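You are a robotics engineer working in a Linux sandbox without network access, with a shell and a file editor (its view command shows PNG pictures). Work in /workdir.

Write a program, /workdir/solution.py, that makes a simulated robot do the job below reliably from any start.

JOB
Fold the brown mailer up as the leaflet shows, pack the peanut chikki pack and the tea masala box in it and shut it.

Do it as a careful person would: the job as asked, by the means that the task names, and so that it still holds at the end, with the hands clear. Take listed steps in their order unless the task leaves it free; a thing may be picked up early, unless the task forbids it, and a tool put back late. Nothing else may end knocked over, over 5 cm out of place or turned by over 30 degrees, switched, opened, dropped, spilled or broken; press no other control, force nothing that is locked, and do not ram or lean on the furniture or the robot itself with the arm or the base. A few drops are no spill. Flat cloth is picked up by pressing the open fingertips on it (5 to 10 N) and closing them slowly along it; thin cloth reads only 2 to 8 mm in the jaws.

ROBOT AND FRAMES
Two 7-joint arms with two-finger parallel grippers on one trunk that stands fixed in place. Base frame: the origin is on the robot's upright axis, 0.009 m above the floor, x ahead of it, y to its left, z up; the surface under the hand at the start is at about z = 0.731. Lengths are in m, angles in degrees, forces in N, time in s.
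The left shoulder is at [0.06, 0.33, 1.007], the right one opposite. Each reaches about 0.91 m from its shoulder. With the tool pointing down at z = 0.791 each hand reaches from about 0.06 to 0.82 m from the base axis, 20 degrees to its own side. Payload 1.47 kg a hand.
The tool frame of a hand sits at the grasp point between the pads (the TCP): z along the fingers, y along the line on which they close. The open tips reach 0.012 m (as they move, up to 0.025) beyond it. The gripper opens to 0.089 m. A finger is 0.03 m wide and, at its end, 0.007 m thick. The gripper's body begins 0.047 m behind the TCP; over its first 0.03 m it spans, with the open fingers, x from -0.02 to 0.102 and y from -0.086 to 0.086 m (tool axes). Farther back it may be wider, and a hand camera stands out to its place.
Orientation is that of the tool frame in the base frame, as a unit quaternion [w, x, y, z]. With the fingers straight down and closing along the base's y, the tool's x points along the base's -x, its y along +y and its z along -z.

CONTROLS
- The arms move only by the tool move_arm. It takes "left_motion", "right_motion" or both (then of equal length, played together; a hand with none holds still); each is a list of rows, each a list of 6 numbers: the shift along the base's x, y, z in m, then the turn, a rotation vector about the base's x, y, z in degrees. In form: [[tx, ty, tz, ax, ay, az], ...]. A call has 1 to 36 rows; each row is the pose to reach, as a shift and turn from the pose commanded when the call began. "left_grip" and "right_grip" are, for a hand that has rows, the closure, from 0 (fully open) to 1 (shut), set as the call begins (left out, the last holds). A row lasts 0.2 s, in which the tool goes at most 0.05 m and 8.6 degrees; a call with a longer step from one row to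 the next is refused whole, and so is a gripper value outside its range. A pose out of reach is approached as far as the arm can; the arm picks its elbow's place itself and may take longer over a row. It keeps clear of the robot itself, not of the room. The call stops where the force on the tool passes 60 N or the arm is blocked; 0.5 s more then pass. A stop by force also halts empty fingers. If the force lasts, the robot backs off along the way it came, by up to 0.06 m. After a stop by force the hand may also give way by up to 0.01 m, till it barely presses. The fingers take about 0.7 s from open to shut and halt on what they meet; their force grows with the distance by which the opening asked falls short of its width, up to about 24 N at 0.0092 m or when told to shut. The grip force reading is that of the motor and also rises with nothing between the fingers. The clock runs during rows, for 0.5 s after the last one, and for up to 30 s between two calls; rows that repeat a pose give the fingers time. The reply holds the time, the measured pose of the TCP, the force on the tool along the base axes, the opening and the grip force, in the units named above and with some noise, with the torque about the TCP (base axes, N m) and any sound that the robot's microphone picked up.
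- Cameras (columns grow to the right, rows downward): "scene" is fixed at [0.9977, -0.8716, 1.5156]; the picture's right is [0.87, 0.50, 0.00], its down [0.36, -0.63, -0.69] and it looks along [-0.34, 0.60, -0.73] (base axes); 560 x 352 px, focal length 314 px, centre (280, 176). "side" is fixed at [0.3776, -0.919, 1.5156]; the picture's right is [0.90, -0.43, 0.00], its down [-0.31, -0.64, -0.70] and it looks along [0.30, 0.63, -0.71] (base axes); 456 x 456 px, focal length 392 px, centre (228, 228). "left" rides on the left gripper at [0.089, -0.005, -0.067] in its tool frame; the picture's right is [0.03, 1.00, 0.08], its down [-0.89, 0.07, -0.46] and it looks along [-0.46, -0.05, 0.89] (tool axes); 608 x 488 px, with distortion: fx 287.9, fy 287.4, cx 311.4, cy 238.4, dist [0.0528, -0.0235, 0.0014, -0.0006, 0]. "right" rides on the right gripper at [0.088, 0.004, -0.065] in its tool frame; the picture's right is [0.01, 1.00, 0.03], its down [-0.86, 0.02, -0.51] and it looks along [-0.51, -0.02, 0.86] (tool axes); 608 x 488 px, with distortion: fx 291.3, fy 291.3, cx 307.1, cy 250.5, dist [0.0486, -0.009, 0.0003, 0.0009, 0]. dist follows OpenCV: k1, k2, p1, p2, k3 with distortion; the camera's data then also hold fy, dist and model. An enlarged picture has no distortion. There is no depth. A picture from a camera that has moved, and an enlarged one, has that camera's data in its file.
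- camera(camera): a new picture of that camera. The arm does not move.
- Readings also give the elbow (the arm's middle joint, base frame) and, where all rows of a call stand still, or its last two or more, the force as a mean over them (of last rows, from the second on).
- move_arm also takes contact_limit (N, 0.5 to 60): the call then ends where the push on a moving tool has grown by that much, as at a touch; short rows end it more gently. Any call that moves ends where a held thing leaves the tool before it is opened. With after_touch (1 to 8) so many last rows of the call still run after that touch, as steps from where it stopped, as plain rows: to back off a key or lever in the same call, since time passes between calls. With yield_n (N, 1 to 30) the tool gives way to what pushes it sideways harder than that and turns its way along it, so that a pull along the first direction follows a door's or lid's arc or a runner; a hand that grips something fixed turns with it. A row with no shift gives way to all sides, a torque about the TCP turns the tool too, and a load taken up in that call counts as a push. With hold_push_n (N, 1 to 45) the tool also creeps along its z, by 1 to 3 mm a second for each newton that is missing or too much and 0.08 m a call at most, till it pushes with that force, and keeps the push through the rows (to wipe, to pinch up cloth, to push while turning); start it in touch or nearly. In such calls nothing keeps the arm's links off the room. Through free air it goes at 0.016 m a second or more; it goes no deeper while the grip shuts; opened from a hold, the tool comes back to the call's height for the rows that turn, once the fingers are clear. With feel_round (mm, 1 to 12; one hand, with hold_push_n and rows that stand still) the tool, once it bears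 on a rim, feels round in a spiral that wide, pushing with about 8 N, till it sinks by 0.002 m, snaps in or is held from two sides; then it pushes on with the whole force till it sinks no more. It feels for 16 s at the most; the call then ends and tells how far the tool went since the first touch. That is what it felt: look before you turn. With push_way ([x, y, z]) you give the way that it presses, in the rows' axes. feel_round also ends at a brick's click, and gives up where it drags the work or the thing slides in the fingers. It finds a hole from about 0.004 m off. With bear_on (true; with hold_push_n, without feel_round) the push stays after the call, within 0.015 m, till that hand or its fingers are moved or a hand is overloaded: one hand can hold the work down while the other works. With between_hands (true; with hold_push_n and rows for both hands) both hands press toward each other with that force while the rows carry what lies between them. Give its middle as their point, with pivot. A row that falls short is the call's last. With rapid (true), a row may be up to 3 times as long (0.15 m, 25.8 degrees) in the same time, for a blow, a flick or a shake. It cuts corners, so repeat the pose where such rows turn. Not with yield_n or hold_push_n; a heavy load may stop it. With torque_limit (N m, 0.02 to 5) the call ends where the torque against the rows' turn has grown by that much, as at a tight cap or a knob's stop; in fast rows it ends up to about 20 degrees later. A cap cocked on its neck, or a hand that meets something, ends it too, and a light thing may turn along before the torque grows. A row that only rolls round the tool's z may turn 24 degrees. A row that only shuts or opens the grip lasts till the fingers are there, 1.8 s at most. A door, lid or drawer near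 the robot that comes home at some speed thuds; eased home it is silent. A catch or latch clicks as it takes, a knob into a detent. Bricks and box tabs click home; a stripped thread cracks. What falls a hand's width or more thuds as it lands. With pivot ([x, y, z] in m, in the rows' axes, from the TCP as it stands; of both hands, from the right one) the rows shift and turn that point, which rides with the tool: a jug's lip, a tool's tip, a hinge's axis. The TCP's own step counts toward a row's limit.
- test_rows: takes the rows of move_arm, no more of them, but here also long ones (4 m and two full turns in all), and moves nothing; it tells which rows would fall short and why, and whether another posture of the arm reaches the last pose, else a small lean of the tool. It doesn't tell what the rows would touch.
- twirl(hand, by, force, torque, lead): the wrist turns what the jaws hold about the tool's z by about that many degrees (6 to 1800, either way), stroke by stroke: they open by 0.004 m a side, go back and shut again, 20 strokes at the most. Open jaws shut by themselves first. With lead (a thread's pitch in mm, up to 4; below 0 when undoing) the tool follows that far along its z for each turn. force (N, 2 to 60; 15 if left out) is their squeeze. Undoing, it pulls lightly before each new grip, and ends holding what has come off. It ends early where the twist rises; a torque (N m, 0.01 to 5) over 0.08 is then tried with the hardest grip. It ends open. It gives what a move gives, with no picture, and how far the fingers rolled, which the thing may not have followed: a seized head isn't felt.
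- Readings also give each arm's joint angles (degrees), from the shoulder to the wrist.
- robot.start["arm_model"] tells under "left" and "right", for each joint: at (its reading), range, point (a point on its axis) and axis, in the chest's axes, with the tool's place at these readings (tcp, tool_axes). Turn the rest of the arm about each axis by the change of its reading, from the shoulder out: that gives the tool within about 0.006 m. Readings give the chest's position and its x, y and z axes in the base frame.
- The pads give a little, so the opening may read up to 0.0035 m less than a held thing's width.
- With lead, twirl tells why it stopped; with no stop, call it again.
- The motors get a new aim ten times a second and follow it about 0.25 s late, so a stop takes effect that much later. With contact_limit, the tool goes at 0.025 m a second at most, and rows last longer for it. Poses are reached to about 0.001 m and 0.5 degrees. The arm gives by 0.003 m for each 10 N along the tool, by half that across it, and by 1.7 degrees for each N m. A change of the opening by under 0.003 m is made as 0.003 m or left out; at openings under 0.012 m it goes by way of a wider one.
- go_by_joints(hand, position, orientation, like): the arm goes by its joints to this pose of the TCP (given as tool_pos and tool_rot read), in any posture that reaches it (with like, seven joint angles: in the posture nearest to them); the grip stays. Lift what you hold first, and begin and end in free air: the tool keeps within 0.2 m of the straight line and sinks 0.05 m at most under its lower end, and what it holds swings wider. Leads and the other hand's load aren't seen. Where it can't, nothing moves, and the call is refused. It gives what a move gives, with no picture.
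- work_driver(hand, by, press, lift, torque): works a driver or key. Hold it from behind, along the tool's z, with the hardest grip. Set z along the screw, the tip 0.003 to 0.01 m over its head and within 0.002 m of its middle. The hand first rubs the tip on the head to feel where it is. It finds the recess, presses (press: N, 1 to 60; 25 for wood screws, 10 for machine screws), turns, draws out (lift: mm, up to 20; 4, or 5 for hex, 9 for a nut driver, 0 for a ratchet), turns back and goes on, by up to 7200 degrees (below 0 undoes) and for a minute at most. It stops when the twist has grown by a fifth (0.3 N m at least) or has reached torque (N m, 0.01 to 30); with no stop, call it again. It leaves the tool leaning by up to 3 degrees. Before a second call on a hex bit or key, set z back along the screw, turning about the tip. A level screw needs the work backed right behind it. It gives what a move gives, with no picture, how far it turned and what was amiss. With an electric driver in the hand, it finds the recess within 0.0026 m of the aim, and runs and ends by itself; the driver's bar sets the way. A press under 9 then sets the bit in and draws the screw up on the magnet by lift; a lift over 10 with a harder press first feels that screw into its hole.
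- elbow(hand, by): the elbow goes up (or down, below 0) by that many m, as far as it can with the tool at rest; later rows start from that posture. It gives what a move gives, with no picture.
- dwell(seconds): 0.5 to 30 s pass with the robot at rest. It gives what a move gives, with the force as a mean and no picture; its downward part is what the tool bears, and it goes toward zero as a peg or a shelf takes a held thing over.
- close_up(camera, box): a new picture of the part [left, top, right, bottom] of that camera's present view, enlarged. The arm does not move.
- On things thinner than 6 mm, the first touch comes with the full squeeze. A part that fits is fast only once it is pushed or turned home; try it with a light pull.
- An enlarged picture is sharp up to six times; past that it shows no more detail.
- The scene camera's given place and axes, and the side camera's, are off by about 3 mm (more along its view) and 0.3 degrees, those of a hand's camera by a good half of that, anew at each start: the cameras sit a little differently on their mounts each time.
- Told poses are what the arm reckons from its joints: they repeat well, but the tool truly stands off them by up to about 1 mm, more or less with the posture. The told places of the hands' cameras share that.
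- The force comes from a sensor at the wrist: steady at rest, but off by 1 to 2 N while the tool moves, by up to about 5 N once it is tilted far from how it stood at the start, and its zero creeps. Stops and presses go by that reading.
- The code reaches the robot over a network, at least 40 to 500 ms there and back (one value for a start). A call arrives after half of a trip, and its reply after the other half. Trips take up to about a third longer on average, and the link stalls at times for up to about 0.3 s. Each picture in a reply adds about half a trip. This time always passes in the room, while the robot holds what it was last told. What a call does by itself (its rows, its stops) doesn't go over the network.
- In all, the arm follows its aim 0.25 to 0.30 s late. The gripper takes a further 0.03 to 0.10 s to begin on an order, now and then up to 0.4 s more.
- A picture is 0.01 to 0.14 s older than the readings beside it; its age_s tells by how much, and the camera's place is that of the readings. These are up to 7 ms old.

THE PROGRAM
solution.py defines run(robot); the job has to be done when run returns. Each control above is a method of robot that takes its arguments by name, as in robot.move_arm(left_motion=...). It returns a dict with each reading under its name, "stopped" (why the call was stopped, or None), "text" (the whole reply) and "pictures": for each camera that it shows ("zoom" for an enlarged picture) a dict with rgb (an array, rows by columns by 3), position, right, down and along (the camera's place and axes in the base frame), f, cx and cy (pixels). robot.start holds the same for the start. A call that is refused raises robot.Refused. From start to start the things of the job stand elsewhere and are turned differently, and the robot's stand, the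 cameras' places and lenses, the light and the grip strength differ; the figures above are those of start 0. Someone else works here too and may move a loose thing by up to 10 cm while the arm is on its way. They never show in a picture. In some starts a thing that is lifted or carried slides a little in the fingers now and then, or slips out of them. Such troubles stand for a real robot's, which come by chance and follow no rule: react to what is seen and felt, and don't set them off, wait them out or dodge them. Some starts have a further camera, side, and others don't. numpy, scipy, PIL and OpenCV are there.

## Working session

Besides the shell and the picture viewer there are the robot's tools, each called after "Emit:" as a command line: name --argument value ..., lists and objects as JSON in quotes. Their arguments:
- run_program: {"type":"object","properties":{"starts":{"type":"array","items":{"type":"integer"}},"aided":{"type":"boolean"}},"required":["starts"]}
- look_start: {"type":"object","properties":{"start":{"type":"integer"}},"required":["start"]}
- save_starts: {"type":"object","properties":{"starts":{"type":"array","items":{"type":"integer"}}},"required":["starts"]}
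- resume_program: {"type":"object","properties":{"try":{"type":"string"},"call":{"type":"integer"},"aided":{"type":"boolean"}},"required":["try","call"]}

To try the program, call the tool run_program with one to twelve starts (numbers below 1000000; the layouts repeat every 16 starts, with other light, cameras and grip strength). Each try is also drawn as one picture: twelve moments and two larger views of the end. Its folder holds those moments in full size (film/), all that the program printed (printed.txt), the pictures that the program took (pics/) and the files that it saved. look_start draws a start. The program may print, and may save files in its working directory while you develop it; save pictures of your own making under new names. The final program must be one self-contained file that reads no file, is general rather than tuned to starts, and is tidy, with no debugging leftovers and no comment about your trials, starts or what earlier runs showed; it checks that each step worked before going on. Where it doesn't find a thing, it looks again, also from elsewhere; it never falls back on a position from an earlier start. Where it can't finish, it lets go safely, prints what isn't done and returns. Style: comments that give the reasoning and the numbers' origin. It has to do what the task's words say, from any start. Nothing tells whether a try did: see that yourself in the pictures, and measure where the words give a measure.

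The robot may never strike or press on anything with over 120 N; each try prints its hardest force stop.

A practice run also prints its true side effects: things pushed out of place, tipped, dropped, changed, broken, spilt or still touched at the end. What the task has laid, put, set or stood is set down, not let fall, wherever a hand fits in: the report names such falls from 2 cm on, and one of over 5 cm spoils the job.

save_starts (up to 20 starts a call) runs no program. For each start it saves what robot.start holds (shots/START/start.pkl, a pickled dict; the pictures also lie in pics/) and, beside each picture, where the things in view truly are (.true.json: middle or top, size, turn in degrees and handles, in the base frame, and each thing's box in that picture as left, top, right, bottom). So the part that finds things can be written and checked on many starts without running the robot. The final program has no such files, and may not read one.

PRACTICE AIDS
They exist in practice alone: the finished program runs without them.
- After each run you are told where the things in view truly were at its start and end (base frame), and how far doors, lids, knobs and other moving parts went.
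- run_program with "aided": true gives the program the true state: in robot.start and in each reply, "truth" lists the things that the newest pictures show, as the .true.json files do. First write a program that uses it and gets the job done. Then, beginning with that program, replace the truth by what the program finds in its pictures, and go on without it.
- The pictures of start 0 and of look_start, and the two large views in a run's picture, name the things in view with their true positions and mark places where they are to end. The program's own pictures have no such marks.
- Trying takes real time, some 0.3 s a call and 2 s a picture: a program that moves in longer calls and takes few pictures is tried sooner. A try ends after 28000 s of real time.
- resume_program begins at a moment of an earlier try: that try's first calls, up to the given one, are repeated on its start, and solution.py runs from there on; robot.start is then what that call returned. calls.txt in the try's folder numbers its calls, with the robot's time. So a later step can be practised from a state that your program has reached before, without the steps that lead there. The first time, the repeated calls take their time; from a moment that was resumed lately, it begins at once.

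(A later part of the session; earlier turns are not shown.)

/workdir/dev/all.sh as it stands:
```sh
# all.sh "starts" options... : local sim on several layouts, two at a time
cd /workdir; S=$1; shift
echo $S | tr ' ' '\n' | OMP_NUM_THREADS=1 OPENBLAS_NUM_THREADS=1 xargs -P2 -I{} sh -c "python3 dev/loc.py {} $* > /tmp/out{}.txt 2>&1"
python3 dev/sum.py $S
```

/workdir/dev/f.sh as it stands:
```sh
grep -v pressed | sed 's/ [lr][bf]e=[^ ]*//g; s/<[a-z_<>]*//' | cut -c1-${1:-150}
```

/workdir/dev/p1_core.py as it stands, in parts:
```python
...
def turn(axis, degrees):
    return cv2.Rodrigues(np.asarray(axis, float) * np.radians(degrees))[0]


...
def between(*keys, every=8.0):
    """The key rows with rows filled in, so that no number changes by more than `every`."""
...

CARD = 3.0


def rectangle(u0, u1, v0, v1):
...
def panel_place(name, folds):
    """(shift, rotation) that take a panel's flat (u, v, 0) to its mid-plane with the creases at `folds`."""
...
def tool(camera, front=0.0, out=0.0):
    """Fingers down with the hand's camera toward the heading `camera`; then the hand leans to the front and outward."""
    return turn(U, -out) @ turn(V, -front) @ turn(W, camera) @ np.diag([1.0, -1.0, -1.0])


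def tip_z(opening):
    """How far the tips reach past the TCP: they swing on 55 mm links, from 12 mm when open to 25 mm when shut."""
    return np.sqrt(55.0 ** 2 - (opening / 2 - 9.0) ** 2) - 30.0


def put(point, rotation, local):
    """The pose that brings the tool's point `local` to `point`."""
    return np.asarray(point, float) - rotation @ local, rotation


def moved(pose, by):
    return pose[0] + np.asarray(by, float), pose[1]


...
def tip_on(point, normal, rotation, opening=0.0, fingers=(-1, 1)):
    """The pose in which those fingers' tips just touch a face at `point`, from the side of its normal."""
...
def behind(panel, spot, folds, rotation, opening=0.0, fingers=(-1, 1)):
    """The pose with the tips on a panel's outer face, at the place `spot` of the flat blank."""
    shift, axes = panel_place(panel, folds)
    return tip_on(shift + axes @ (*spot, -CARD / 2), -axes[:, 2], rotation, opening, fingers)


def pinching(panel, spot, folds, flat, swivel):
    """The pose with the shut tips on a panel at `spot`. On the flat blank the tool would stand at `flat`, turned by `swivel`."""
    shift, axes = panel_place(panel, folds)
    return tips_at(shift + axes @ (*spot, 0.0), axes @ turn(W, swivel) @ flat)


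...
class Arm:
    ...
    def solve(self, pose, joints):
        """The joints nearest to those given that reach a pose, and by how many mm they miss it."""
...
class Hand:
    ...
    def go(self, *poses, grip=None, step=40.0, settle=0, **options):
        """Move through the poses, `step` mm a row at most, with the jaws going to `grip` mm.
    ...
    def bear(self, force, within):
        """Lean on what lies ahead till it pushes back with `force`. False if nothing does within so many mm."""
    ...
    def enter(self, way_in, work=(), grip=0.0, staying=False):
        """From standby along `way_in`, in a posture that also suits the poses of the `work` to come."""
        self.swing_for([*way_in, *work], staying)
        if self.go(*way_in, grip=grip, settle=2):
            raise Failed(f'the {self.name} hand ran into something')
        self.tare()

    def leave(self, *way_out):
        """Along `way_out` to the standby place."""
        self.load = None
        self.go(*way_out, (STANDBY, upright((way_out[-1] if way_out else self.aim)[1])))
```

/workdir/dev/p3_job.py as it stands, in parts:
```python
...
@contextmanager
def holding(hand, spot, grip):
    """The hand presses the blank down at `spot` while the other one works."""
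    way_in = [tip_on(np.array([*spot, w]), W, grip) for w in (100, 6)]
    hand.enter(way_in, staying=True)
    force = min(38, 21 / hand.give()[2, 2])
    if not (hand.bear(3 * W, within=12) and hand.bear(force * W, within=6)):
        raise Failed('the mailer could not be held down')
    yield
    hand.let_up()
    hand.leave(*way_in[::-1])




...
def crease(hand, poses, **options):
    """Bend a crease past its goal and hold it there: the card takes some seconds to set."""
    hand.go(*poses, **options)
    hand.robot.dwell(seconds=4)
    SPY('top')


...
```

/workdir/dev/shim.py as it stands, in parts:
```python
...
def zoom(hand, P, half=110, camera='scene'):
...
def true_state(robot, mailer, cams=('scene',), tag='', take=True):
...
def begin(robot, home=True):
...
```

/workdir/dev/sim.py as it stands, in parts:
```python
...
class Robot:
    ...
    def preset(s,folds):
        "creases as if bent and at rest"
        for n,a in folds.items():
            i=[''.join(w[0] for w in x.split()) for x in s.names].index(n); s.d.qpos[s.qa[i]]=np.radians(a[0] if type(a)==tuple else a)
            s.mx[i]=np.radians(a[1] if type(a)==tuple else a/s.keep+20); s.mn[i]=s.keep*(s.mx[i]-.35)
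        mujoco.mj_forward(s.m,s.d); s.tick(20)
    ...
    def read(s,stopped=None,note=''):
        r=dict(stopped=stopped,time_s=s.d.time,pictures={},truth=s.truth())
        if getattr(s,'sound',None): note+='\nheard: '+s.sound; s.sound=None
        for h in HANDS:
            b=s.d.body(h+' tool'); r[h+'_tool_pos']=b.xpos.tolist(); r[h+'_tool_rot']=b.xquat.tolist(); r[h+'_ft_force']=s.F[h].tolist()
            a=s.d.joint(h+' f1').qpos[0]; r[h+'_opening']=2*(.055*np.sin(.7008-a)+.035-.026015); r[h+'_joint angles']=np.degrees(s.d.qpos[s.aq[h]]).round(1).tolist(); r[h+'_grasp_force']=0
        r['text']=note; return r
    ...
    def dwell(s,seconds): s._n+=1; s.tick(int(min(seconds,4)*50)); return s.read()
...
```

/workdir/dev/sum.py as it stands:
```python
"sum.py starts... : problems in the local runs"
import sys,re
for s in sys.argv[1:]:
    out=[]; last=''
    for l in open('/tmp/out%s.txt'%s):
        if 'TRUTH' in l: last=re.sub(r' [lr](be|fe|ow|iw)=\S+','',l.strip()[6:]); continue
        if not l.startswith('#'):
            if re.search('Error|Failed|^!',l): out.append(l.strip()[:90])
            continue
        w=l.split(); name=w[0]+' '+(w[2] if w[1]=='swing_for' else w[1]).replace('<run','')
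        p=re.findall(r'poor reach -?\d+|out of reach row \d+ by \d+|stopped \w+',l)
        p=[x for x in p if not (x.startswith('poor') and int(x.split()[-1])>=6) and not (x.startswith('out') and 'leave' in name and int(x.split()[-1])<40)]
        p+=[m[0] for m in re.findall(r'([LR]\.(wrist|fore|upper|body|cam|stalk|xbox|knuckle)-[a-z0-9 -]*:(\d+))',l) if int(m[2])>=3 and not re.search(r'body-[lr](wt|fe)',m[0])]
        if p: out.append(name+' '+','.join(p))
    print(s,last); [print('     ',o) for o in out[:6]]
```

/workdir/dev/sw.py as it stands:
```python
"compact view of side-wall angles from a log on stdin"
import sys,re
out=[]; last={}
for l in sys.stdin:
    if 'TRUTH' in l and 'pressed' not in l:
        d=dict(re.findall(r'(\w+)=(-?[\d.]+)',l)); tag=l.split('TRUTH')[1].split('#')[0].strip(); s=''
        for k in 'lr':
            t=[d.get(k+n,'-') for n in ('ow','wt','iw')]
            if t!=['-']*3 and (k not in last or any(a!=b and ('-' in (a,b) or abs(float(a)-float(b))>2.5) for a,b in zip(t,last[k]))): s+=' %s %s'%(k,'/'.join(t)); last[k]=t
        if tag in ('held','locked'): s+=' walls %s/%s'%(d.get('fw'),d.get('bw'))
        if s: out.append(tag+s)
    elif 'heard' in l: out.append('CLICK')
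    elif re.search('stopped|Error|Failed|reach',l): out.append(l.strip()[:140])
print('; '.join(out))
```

```bash
cd /workdir
cat >> dev/p3_job.py <<'E'


# ---------------------------------------------------------------- the lid

def holding_box(hand):
    return holding(hand, (-32, 89), tool(90, 10, 15), RIDGE)


def fold_flap(hand):
    def at(flap, v=60):
        return pinching('lid flap', (252, v), {'back wall': 87, 'lid flap': flap}, tool(0, 0, 90), -20)
    way_in = [moved(at(0, 150), 10 * W), at(0)]
    bend = [at(flap) for flap, in between([0], [115])]
    hand.enter(way_in, bend, grip=70)
    hand.go(bend[0], grip=0, settle=2)
    crease(hand, bend)
    hand.go(*bend[:8:-1])
    hand.go(hand.aim, grip=30)
    hand.leave(moved(hand.aim, (-30, 90, 0)))


def fold_wing(hand):
    path = [behind('left lid wing', (163, 124), {'back wall': wall, 'lid': lid, 'left lid wing': wing}, turn(W, round_) @ tool(90, 0, 62))
            for wall, lid, wing, round_ in between((82, -3, -15, 0), (90, 3, 30, 0), (88, 0, 90, 20), (83, -4, 163, 62))]
    hand.enter([moved(path[0], (0, 50, 30)), path[0]], path)
    crease(hand, path, step=15)
    hand.leave(*path[:-13:-1], moved(path[-12], (-10, 50, 10)))


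def over_the_crease(lid, flap, front, opening=38):
    """The pose with one fingertip on the lid and the other on its flap."""
    folds, grip = {'back wall': 87, 'lid': lid, 'lid flap': flap}, tool(90, front)
    shift, flap_axes = panel_place('lid flap', folds)
    normals = np.array([panel_place('lid', folds)[1][:, 2], flap_axes[:, 2], V])
    on_lid = np.linalg.solve(normals, (-CARD / 2, -CARD / 2 + opening * normals[1] @ grip[:, 1], 0))
    return put(shift + flap_axes @ (221, 0, 0) + on_lid, grip, (0, opening / 2, tip_z(opening)))


def shut_lid(hand):
    path = [over_the_crease(*key) for key in between((0, 100, -3), (35, 108, 16), (55, 118, 28), (67, 116, 36), (73, 104, 36), every=4)]
    def on_lid(lid, front):
        shift, axes = panel_place('lid', {'back wall': 87, 'lid': lid})
        return put(shift + axes @ (192, 0, -CARD / 2), tool(90, front), (0, 27, tip_z(54)))
    hand.enter([moved(path[0], (8, 0, 70)), moved(path[0], (8, 0, 30))], path, grip=38)
    hand.go(moved(path[0], 8 * U), *path[:10], step=8); SPY('wings in')
    hand.go(*path[10:15], step=8); SPY('tucked')
    hand.go(*path[15:], step=8); SPY('entered')
    hand.go(on_lid(75, 30), grip=54)
    hand.go(on_lid(84, 30), on_lid(92, 30), step=5, settle=2); SPY('down')
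    hand.go(moved(hand.aim, (-10, 0, 60))); SPY('free')
    press = tip_on(np.array([-35, 0, RIDGE]), W, tool(90, 10))
    hand.go(moved(press, 50 * W), moved(press, 3 * W), grip=0, step=10, settle=2)
    hand.bear(10 * W, within=9); hand.robot.dwell(seconds=4); SPY('pressed home')
    hand.leave(moved(press, 50 * W))
E
python3 - <<'E'
s=open('/workdir/dev/p3_job.py').read()
s=s.replace("def holding(hand, spot, grip):","def holding(hand, spot, grip, height=CARD):").replace("np.array([*spot, w]), W, grip) for w in (100, 6)]","np.array([*spot, height + w]), W, grip) for w in (97, 3)]")
open('/workdir/dev/p3_job.py','w').write(s)
s=open('/workdir/dev/p1_core.py').read()
s=s.replace("CARD = 3.0\n","CARD = 3.0\nRIDGE = 66.3\n")
open('/workdir/dev/p1_core.py','w').write(s)
E
cat > dev/exp4.py <<'E'
def run(robot):
    loc = getattr(robot, 'local', 0) is True
    if loc:
        robot.preset({'bw':(88,131),'fw':(88,131),'lbe':90,'lfe':90,'rbe':90,'rfe':90,'low':(90,95),'row':(90,95),'lwt':(88,95),'rwt':(88,95),'liw':(92.5,108),'riw':(92.5,108)})
        b = robot.d.body('base')
        for n, v in (('peanut chikki pack', .045), ('tea masala box', -.017)):
            q = robot.m.jnt_qposadr[robot.m.body(n).jntadr[0]]; robot.d.qpos[q:q + 7] = np.r_[b.xpos + b.xmat.reshape(3, 3) @ (.003, v, .014), b.xquat]
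    robot, mailer, near, far = begin(robot, loc); T = lambda t: true_state(robot, mailer, ('scene', 'left', 'right'), tag=t); T('')
    with holding_box(far):
        fold_flap(near); T('flap')
        fold_wing(near); T('wing')
    with holding_box(near):
        fold_wing(far); T('wing')
    zoom(near, (0, 0, 90), 130)
    shut_lid(far); T('shut'); zoom(near, (0, 0, 50), 100)
    robot.dwell(seconds=20); T('end')
E
sh dev/mk.sh dev/exp4.py; python3 dev/loc.py 10 'pose=(.58,0,0)' | sed 's/ [lr]\(ow\|iw\|wt\)=[^ ]*//g' | grep -vE "swing_for.*o[-0-9]* *$" | sh dev/f.sh 170
```

```text
  TRUTH  #4 bw=88 fw=87 | [580.  -0. 741.] 0.0
#5 swing_for begin r [-130.  260.  230.] F [0. 0. 0.] o89 ['heard: click, click']
  TRUTH  #9 bw=88 fw=87 | [580.  -0. 741.] 0.0
#17 swing_for enter l [-130.  260.  230.] F [0. 0. 0.] o89 ['poor reach -31 [ 14. -14.  -3. 131.  -1.  63. -77.]']
#19  fold_flap l [ 64.9  82.8 207.5] F [ 0.4 -0.1 -0.1] o3  L.pad-lf:29
#20  crease l [-10.9  92.2  73. ] F [14.3 -1.5 37.3] o3 ['left hand out of reach row 15 by 288 q [  79.   97.  -71.  132.  175.  121. -175.]'] L.pad-lf:60 L.finger-lwt:33
  TRUTH top #22 bw=83 fw=83 l=2 lf=77 | [579.9   0.3 741. ] 0.3
#24  fold_flap l [-12.4  92.7  73.8] F [ 5.   1.  18.9] o1 ['left hand out of reach row 3 by 191 q [  80.   97.  -70.  132.  175.  121. -175.] stopped force']
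#25  fold_flap l [-13.5  98.5  70.1] F [ 1.8  8.3 13.6] o28  L.finger-low:31 L.finger-lwt:1 L.pad-lwt:9
#26  leave l [-133.   259.4  221.1] F [0. 0. 0.] o30 ['left hand out of reach row 12 by 72 q [  56.  118. -147.  123.   88.  151. -175.]'] L.finger-low:12 L.pad-lwt:19
  TRUTH flap #29 bw=83 fw=83 l=2 lf=77 | [579.9   0.5 741. ] 0.6
#30 swing_for enter l [-130.   259.9  230. ] F [0. 0. 0.] o30  L.cam-table:31
#32  crease l [ 34.1  53.4 124.2] F [0.2 2.6 0.3] o0  L.finger-llw:4 L.pad-llw:7
  TRUTH top #34 bw=89 fw=83 llw=123 l=2 lf=76 | [604.8 -11.9 741. ] -13.2
#35  leave l [-130.   259.9  230. ] F [0. 0. 0.] o-0  L.pad-llw:2 L.finger-llw:2
  TRUTH wing #38 bw=89 fw=83 llw=71 lf=75 | [604.9 -11.8 741. ] -13.3
#40  leave r [-129.9  259.9  230.1] F [0. 0. 0.] o-0  R.finger-rwt:2
#42  enter l [-35.8  95.4  98. ] F [-0.6  0.3  1.9] o0  L.knuckle-llw:3
#48 swing_for enter r [-130.  260.  230.] F [0. 0. 0.] o0 ['poor reach 10 [ 57. -25. -38. 135. -16.  66. 132.]']
#50  crease r [ 40.1  60.9 123.6] F [ 6.3 14.1 -0.2] o2  R.finger-rlw:13 L.knuckle-llw:2 R.knuckle-rlw:8 R.pad-rlw:13 L.body-lf:8
  TRUTH top #52 bw=91 fw=83 llw=88 l=9 lf=72 rlw=109 | [617.3   7.1 741. ] -8.0
#53  leave r [-130.   259.9  230. ] F [0. 0. 0.] o-0  L.body-lf:8 L.knuckle-llw:3 R.finger-rlw:6 R.pad-rlw:14
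  TRUTH wing #56 bw=91 fw=83 llw=80 l=4 lf=71 rlw=61 | [589.   -0.1 741. ] -24.1
#58  leave l [-130.  260.  230.] F [ 0.7 -0.2 -1.9] o-0  L.knuckle-llw:1 L.finger-lwt:5
#61  shut_lid r [ -5.    0.2 165.9] F [ 5.8  0.4 15.1] o41  R.finger-lf:6 R.pad-lid:14
  TRUTH wings in #62 bw=90 fw=83 llw=71 l=19 lf=108 rlw=59 | [584.3   2.9 741. ] -23.8
#63  shut_lid r [-13.8   0.2 155. ] F [12.9  3.3 41.4] o47  R.pad-lid:38 R.finger-lf:4
  TRUTH tucked #64 bw=90 fw=83 llw=74 l=23 lf=111 rlw=57 | [584.2   3.  741. ] -23.8
#65  shut_lid r [-30.6  -0.2 131.8] F [16.6  3.1 43.2] o88  R.pad-lid:45 R.finger-lf:4
  TRUTH entered #66 bw=90 fw=84 llw=76 l=23 lf=78 rlw=57 | [583.7   3.2 741. ] -23.9
#67  shut_lid r [-33.2  -0.4 126.6] F [17.2  2.8 43.4] o99  R.pad-lid:41
#68  shut_lid r [-25.7  -2.1 130.8] F [10.   4.5 44.5] o83 [' stopped force'] R.pad-lid:65
  TRUTH down #69 bw=91 fw=85 llw=81 l=24 lf=77 rlw=56 | [583.5   3.3 741. ] -23.9
#70  shut_lid r [-45.3  -1.5 161.6] F [1.5 0.1 4.6] o57  R.pad-lid:33 R.pad-lf:6
  TRUTH free #71 bw=91 fw=85 llw=75 l=18 lf=74 rlw=56 | [581.6   4.8 741. ] -23.8
#72  shut_lid r [-27.5  -1.5 120. ] F [ 4.2  7.5 28.7] o36 [' stopped force'] R.pad-lid:42 R.pad-lf:20 R.knuckle-lf:31 R.body-lf:40
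#78  leave r [-139.1  258.4  208.6] F [-0.   0.  -1.7] o24  R.pad-lid:7 R.finger-lid:23 R.body-lf:13 R.knuckle-lf:21
  TRUTH shut #81 bw=82 fw=83 llw=70 l=-11 lf=117 rlw=56 | [ 267.  -140.4  741. ] -23.4
  TRUTH end #85 bw=82 fw=83 llw=70 l=-10 lf=117 rlw=56 | [ 267.2 -139.6  741. ] -23.5
t 127.71999999988374
```

```bash
cd /workdir; ls dev; cat dev/p1_core.py
```

```text
a.png
all.sh
all_left.png
all_right.png
all_scene.png
all_side.png
armmodel.py
blank.png
exp.py
exp2.py
exp3.py
exp4.py
f.sh
lay.py
lib0.py
loc.py
log.sh
mk.sh
p1_core.py
p3_job.py
p3_overbend_draft.txt
reach.py
shim.py
sim.py
sum.py
sw.py
tools.py
tops.sh
z.py
import re
from contextlib import contextmanager

import cv2
import numpy as np
from scipy.optimize import least_squares
from scipy.spatial.transform import Rotation

U, V, W = np.eye(3)


class Failed(Exception):
    """A step that could not be made to work."""


def sin(degrees):
    return np.sin(np.radians(degrees))


def cos(degrees):
    return np.cos(np.radians(degrees))


def heading(degrees):
    return np.array([cos(degrees), sin(degrees), 0.0])


def turn(axis, degrees):
    return cv2.Rodrigues(np.asarray(axis, float) * np.radians(degrees))[0]


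def turn_between(start, end):
    """Rotation vector, in degrees, that takes one orientation to another."""
    return Rotation.from_matrix(end @ start.T).as_rotvec(degrees=True)


def between(*keys, every=8.0):
    """The key rows with rows filled in, so that no number changes by more than `every`."""
    keys = np.array(keys, float)
    rows = [keys[0]]
    for a, b in zip(keys, keys[1:]):
        rows += list(np.linspace(a, b, int(np.ceil(np.abs(b - a).max() / every)) + 1)[1:])
    return rows


# ---------------------------------------------------------------- the blank

CARD = 3.0
RIDGE = 66.3


def rectangle(u0, u1, v0, v1):
    return [(u0, v0), (u1, v0), (u1, v1), (u0, v1)]


def blank_panels():
    """name: (parent, a point of the crease, the crease's axis, outline), all on the flat blank."""
    panels = {
        'base': (None, None, None, rectangle(-54, 54, -93, 93)),
        'front wall': ('base', (-54, 0), V, [(-54, -90), (-54, 90), (-117, 90), (-117, 11), (-109, 8), (-106, 0),
                                             (-109, -8), (-117, -11), (-117, -90)]),
        'back wall': ('base', (54, 0), -V, rectangle(54, 117, -90, 90)),
        'lid': ('back wall', (117, 0), -V, rectangle(117, 221, -81, 81)),
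        'lid flap': ('lid', (221, 0), -V, [(221, -77), (260, -77), (272, -71), (278, -58), (278, 58), (272, 71),
                                           (260, 77), (221, 77)]),
    }
    ear = [(57, 90), (114.5, 90), (113, 115), (99.5, 139.5), (61, 139.5), (57, 135.5)]
    wing = [(119.5, 81), (215, 81), (197, 136), (163, 136), (144, 123), (128, 106), (121, 92)]
    for side, s in (('left ', 1), ('right ', -1)):
        for name, parent, crease, outline in (
                ('front ear', 'front wall', 90, [(-u, v) for u, v in ear]),
                ('back ear', 'back wall', 90, ear),
                ('outer wall', 'base', 93, rectangle(-55.5, 55.5, 93, 156)),
                ('wall top', side + 'outer wall', 156, rectangle(-51.5, 51.5, 156, 163.3)),
                ('inner wall', side + 'wall top', 163.3, [(-51, 163.3), (51, 163.3), (48, 223.5), (-48, 223.5)]),
                ('lid wing', 'lid', 81, wing)):
            panels[side + name] = (parent, (0, s * crease), s * U, [(u, s * v) for u, v in outline])
    return panels


PANELS = blank_panels()


def panel_place(name, folds):
    """(shift, rotation) that take a panel's flat (u, v, 0) to its mid-plane with the creases at `folds`."""
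    parent, crease, axis, _ = PANELS[name]
    if parent is None:
        return W * CARD / 2, np.eye(3)
    shift, rotation = panel_place(parent, folds)
    folded = rotation @ turn(axis, folds.get(name, 0.0))
    return shift + (rotation - folded) @ (*crease, 0.0), folded


class Mailer:
    """What is known of the mailer: its frame in the robot's, and the angle of each crease."""

    def __init__(self):
        self.origin = np.zeros(3)
        self.yaw = 0.0
        self.folds = {name: 0.0 for name in PANELS if name != 'base'}

    @property
    def axes(self):
        return turn(W, self.yaw)


# ---------------------------------------------------------------- the hands

WIDEST = 88.9
STANDBY = np.array([-130.0, 260.0, 230.0])


def tool(camera, front=0.0, out=0.0):
    """Fingers down with the hand's camera toward the heading `camera`; then the hand leans to the front and outward."""
    return turn(U, -out) @ turn(V, -front) @ turn(W, camera) @ np.diag([1.0, -1.0, -1.0])


def tip_z(opening):
    """How far the tips reach past the TCP: they swing on 55 mm links, from 12 mm when open to 25 mm when shut."""
    return np.sqrt(55.0 ** 2 - (opening / 2 - 9.0) ** 2) - 30.0


def put(point, rotation, local):
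    """The pose that brings the tool's point `local` to `point`."""
    return np.asarray(point, float) - rotation @ local, rotation


def moved(pose, by):
    return pose[0] + np.asarray(by, float), pose[1]


def tips_at(point, rotation, opening=0.0):
    return put(point, rotation, (0.0, 0.0, tip_z(opening)))


def tip_on(point, normal, rotation, opening=0.0, fingers=(-1, 1)):
    """The pose in which those fingers' tips just touch a face at `point`, from the side of its normal."""
    corners = np.array([(s * x, finger * (opening / 2 + y), tip_z(opening) - back)
                        for x, y, back in ((12, 0, 0), (12, 6, 0), (15, 0, 3), (15, 6, 3), (5, 13, 9))
                        for s in (-1, 1) for finger in fingers])
    middle = np.array([0.0, np.mean(fingers) * (opening / 2 + 3), tip_z(opening)])
    standoff = ((middle - corners) @ rotation.T @ normal).max()
    return put(point + standoff * normal, rotation, middle)


def behind(panel, spot, folds, rotation, opening=0.0, fingers=(-1, 1)):
    """The pose with the tips on a panel's outer face, at the place `spot` of the flat blank."""
    shift, axes = panel_place(panel, folds)
    return tip_on(shift + axes @ (*spot, -CARD / 2), -axes[:, 2], rotation, opening, fingers)


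def pinching(panel, spot, folds, flat, swivel):
    """The pose with the shut tips on a panel at `spot`. On the flat blank the tool would stand at `flat`, turned by `swivel`."""
    shift, axes = panel_place(panel, folds)
    return tips_at(shift + axes @ (*spot, 0.0), axes @ turn(W, swivel) @ flat)


def upright(rotation):
    """The orientation without its lean."""
    return Rotation.align_vectors([-W], [rotation[:, 2]])[0].as_matrix() @ rotation


def in_rows(poses, step):
    """The way from the first pose through the others, cut into rows that the robot takes (8.6 degrees at most)."""
    rows = []
    for (start, start_rotation), (end, end_rotation) in zip(poses, poses[1:]):
        twist = turn_between(start_rotation, end_rotation)
        count = int(np.ceil(max(np.linalg.norm(end - start) / step, np.linalg.norm(twist) / 8.2, 1.0)))
        rows += [(start + (end - start) * k / count, turn(twist, k / count) @ start_rotation) for k in range(1, count + 1)]
    return rows


class Arm:
    """The kinematics of one arm, from the robot's own model of it."""

    def __init__(self, model, chest):
        self.at = np.array(model['at'])
        self.low, self.high = np.array(model['range']).T
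        self.points = np.array(model['point']) * 1000 + chest
        self.axes = np.array(model['axis']) / np.linalg.norm(model['axis'], axis=1)[:, None]
        self.tcp = np.array(model['tcp']) * 1000 + chest
        self.tool = Rotation.from_matrix(np.array(model['tool_axes']).T).as_matrix()

    def forward(self, joints):
        """The TCP's position and orientation, their Jacobians, and points along the arm from elbow to hand."""
        shift, rotation, points, axes = np.zeros(3), np.eye(3), [], []
        for point, axis, angle in zip(self.points, self.axes, joints - self.at):
            points.append(shift + rotation @ point)
            axes.append(rotation @ axis)
            rotation = rotation @ turn(axis, angle)
            shift = points[-1] - rotation @ point
        tcp = shift + rotation @ self.tcp
        rotation = rotation @ self.tool
        limb = np.vstack([np.linspace(points[3], points[5], 6), tcp - np.outer((220, 160, 100), rotation[:, 2])])
        return tcp, rotation, np.cross(axes, tcp - points).T, np.transpose(axes), limb

    def solve(self, pose, joints):
        """The joints nearest to those given that reach a pose, and by how many mm they miss it."""
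        lever = 300.0  # mm that weigh as much as a radian
        for _ in range(40):
            position, rotation, linear, angular, _ = self.forward(joints)
            error = np.r_[(pose[0] - position) / lever, np.radians(turn_between(rotation, pose[1]))]
            if np.linalg.norm(error) * lever < 0.3:
                break
            jacobian = np.vstack([linear / lever, angular])
            step = jacobian.T @ np.linalg.solve(jacobian @ jacobian.T + 1e-3 * np.eye(6), error)
            joints = np.clip(joints + np.degrees(step) * min(1, 0.3 / np.abs(step).max()), self.low, self.high)
        return joints, np.linalg.norm(error) * lever


class Hand:
    """One hand, driven in the mailer's frame. The right one sees that frame mirrored, so each stroke
    is written once, for the left hand and the left half of the blank."""

    def __init__(self, robot, mailer, name):
        self.robot, self.mailer, self.name = robot, mailer, name
        self.side = 1 if name == 'left' else -1
        self.mirror = np.diag([1.0, self.side, 1.0])
        self.arm = Arm(robot.start['arm_model'][name], np.array(robot.start['chest position']) * 1000)
        self.reply = robot.start
        self.target = self.measured()
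        self.zero = np.zeros(3)
        self.other, self.load, self.carrying, self.clicked = None, None, False, False

    def reading(self, what):
        return np.array(self.reply[f'{self.name}_{what}'], float)

    def measured(self):
        return self.reading('tool_pos') * 1000, Rotation.from_quat(np.roll(self.reading('tool_rot'), -1)).as_matrix()

    @property
    def axes(self):
        return self.mailer.axes @ self.mirror

    def to_base(self, pose):
        return self.mailer.origin + self.axes @ pose[0], self.axes @ pose[1] @ self.mirror

    def from_base(self, pose):
        return self.axes.T @ (pose[0] - self.mailer.origin), self.axes.T @ pose[1] @ self.mirror

    @property
    def aim(self):
        return self.from_base(self.target)

    @property
    def pose(self):
        return self.from_base(self.measured())

    @property
    def opening(self):
        return float(self.reading('opening')) * 1000

    @property
    def force(self):
        """The force on the tool since the last tare."""
        return self.axes.T @ (self.reading('ft_force') - self.zero)

    def tare(self):
        self.zero = self.reading('ft_force')

    def go(self, *poses, grip=None, step=40.0, settle=0, **options):
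        """Move through the poses, `step` mm a row at most, with the jaws going to `grip` mm.
        `settle` rows at the end stand still, which gives a mean force. Tells whether the move was stopped."""
        rows = in_rows([self.target, *map(self.to_base, poses)], step)
        rows += rows[-1:] * settle
        if grip is not None:
            options[self.name + '_grip'] = float(np.clip(1 - grip / WIDEST, 0, 1))
        while rows:
            part, (start, start_rotation) = rows[:36], self.target
            options[self.name + '_motion'] = [np.r_[(position - start) / 1000, turn_between(start_rotation, rotation)].tolist()
                                              for position, rotation in part]
            self.reply = self.robot.move_arm(**options)
            self.clicked |= 'click' in self.reply['text']
            self.target, done = part[-1], len(part)
            if self.reply['stopped'] or 'out of reach' in self.reply['text']:
                self.target = self.measured()
            if self.reply['stopped']:
                self.other.bear_again(self.reply)
                # Card that has touched both fingers counts as held, so sliding off it ends the call too.
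                let_go = re.search(r'row (\d+).*left the tool', self.reply['text'])
                if not let_go or self.carrying:
                    return True
                done = int(let_go[1]) - 1
            rows = rows[done:]
        return False

    def shift(self, by, **options):
        position, rotation = self.aim
        return self.go((position + by, rotation), **options)

    def give(self):
        """mm that the tips give way per newton: the joint servos' stiffness (N m/rad) and the wrist's own."""
        _, rotation, linear, *_ = self.arm.forward(self.reading('joint angles'))
        servos = linear @ np.diag(1e-3 / np.array([1330, 1330, 880, 880, 880, 700, 700])) @ linear.T
        return self.axes.T @ (servos + rotation @ np.diag([0.17, 0.17, 0.33]) @ rotation.T) @ self.axes

    def bear(self, force, within):
        """Lean on what lies ahead till it pushes back with `force`. False if nothing does within so many mm."""
        size, start, self.load = np.linalg.norm(force), self.pose[0], None
        for _ in range(12):
            missing = force - self.force
            if abs(missing @ force) / size < 0.8 + 0.1 * size:
                self.load = force
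                return True
            if np.linalg.norm(self.pose[0] - start) > within:
                break
            self.shift(-0.9 * self.give() @ missing, step=4, settle=2)
        return False

    def bear_again(self, reply):
        """A stop of the other hand takes this one's push off as well."""
        if self.load is not None:
            self.reply = reply
            self.target = self.to_base(moved(self.pose, -self.give() @ self.force))
            self.bear(self.load, within=10)

    def let_up(self):
        """Take the load off the way it was put on, so that nothing is dragged."""
        self.load = None
        self.shift(self.give() @ self.force, step=5)

    def room(self, joints, rows, staying):
        """Degrees left to the nearest joint stop while the arm follows the rows; below 0 if it cannot.
        A joint that has to race (50 degrees a row), as near a straight wrist, counts like a stop, and so does
        nearing the other arm (links 100 mm thick). A hand that is staying leaves the other half of the mailer free."""
        least, other = 25.0, self.other.arm.forward(self.other.reading('joint angles'))[4]
        for pose in rows:
            before = joints
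            joints, miss = self.arm.solve(self.to_base(pose), before)
            limb = self.arm.forward(joints)[4]
            gap = np.linalg.norm(limb[:, None] - other, axis=2).min() - 100
            if staying:
                gap = min(gap, self.side * limb[0, 1] - 100, (limb[5] - self.mailer.origin) @ self.axes[:, 1] - 20)
            margins = [*(joints - self.arm.low), *(self.arm.high - joints), 50 - np.abs(joints - before).max(),
                       gap / 2, -miss if miss > 1 else 99]
            if min(margins) < least: self.why = int(np.argmin(margins))
            least = min(least, *margins)
            if least < -30:
                break
        return least

    def swing_for(self, poses, staying=False, dry=False):
        """Go to the standby place by the joints, in a posture from which the poses can be followed.
        The wrist cannot roll right round, so both ways round and several elbow swings are tried."""
        standby = STANDBY, upright(poses[0][1])
        position, rotation = self.to_base(standby)
        poses = in_rows([standby, *poses], 50)
        reach = position - self.arm.points[0]
        inward = -self.side * np.degrees(np.arctan2(reach[1], reach[0]))
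        postures = []
        for swing in (0, 35, -35, 70, -70):
            for roll in (-110, 0, 110):
                joints, miss = self.arm.solve((position, rotation), np.array([inward - swing, 0, swing, 110, 0, 80, roll]))
                if miss < 1:
                    postures.append((self.room(joints, poses, staying) - 0.1 * abs(swing), joints.tolist(), swing, getattr(self, 'why', -1)))
            if postures and max(postures)[0] > 15:
                break
        self.dbg = max(postures)
        if dry: return postures
        self.reply = self.robot.go_by_joints(
            hand=self.name, position=(position / 1000).tolist(), like=max(postures)[1],
            orientation=np.roll(Rotation.from_matrix(rotation).as_quat(), 1).tolist())
        self.target = self.measured() if self.reply['stopped'] else (position, rotation)

    def enter(self, way_in, work=(), grip=0.0, staying=False):
        """From standby along `way_in`, in a posture that also suits the poses of the `work` to come."""
        self.swing_for([*way_in, *work], staying)
        if self.go(*way_in, grip=grip, settle=2):
            raise Failed(f'the {self.name} hand ran into something')
        self.tare()

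    def leave(self, *way_out):
        """Along `way_out` to the standby place."""
        self.load = None
        self.go(*way_out, (STANDBY, upright((way_out[-1] if way_out else self.aim)[1])))
```

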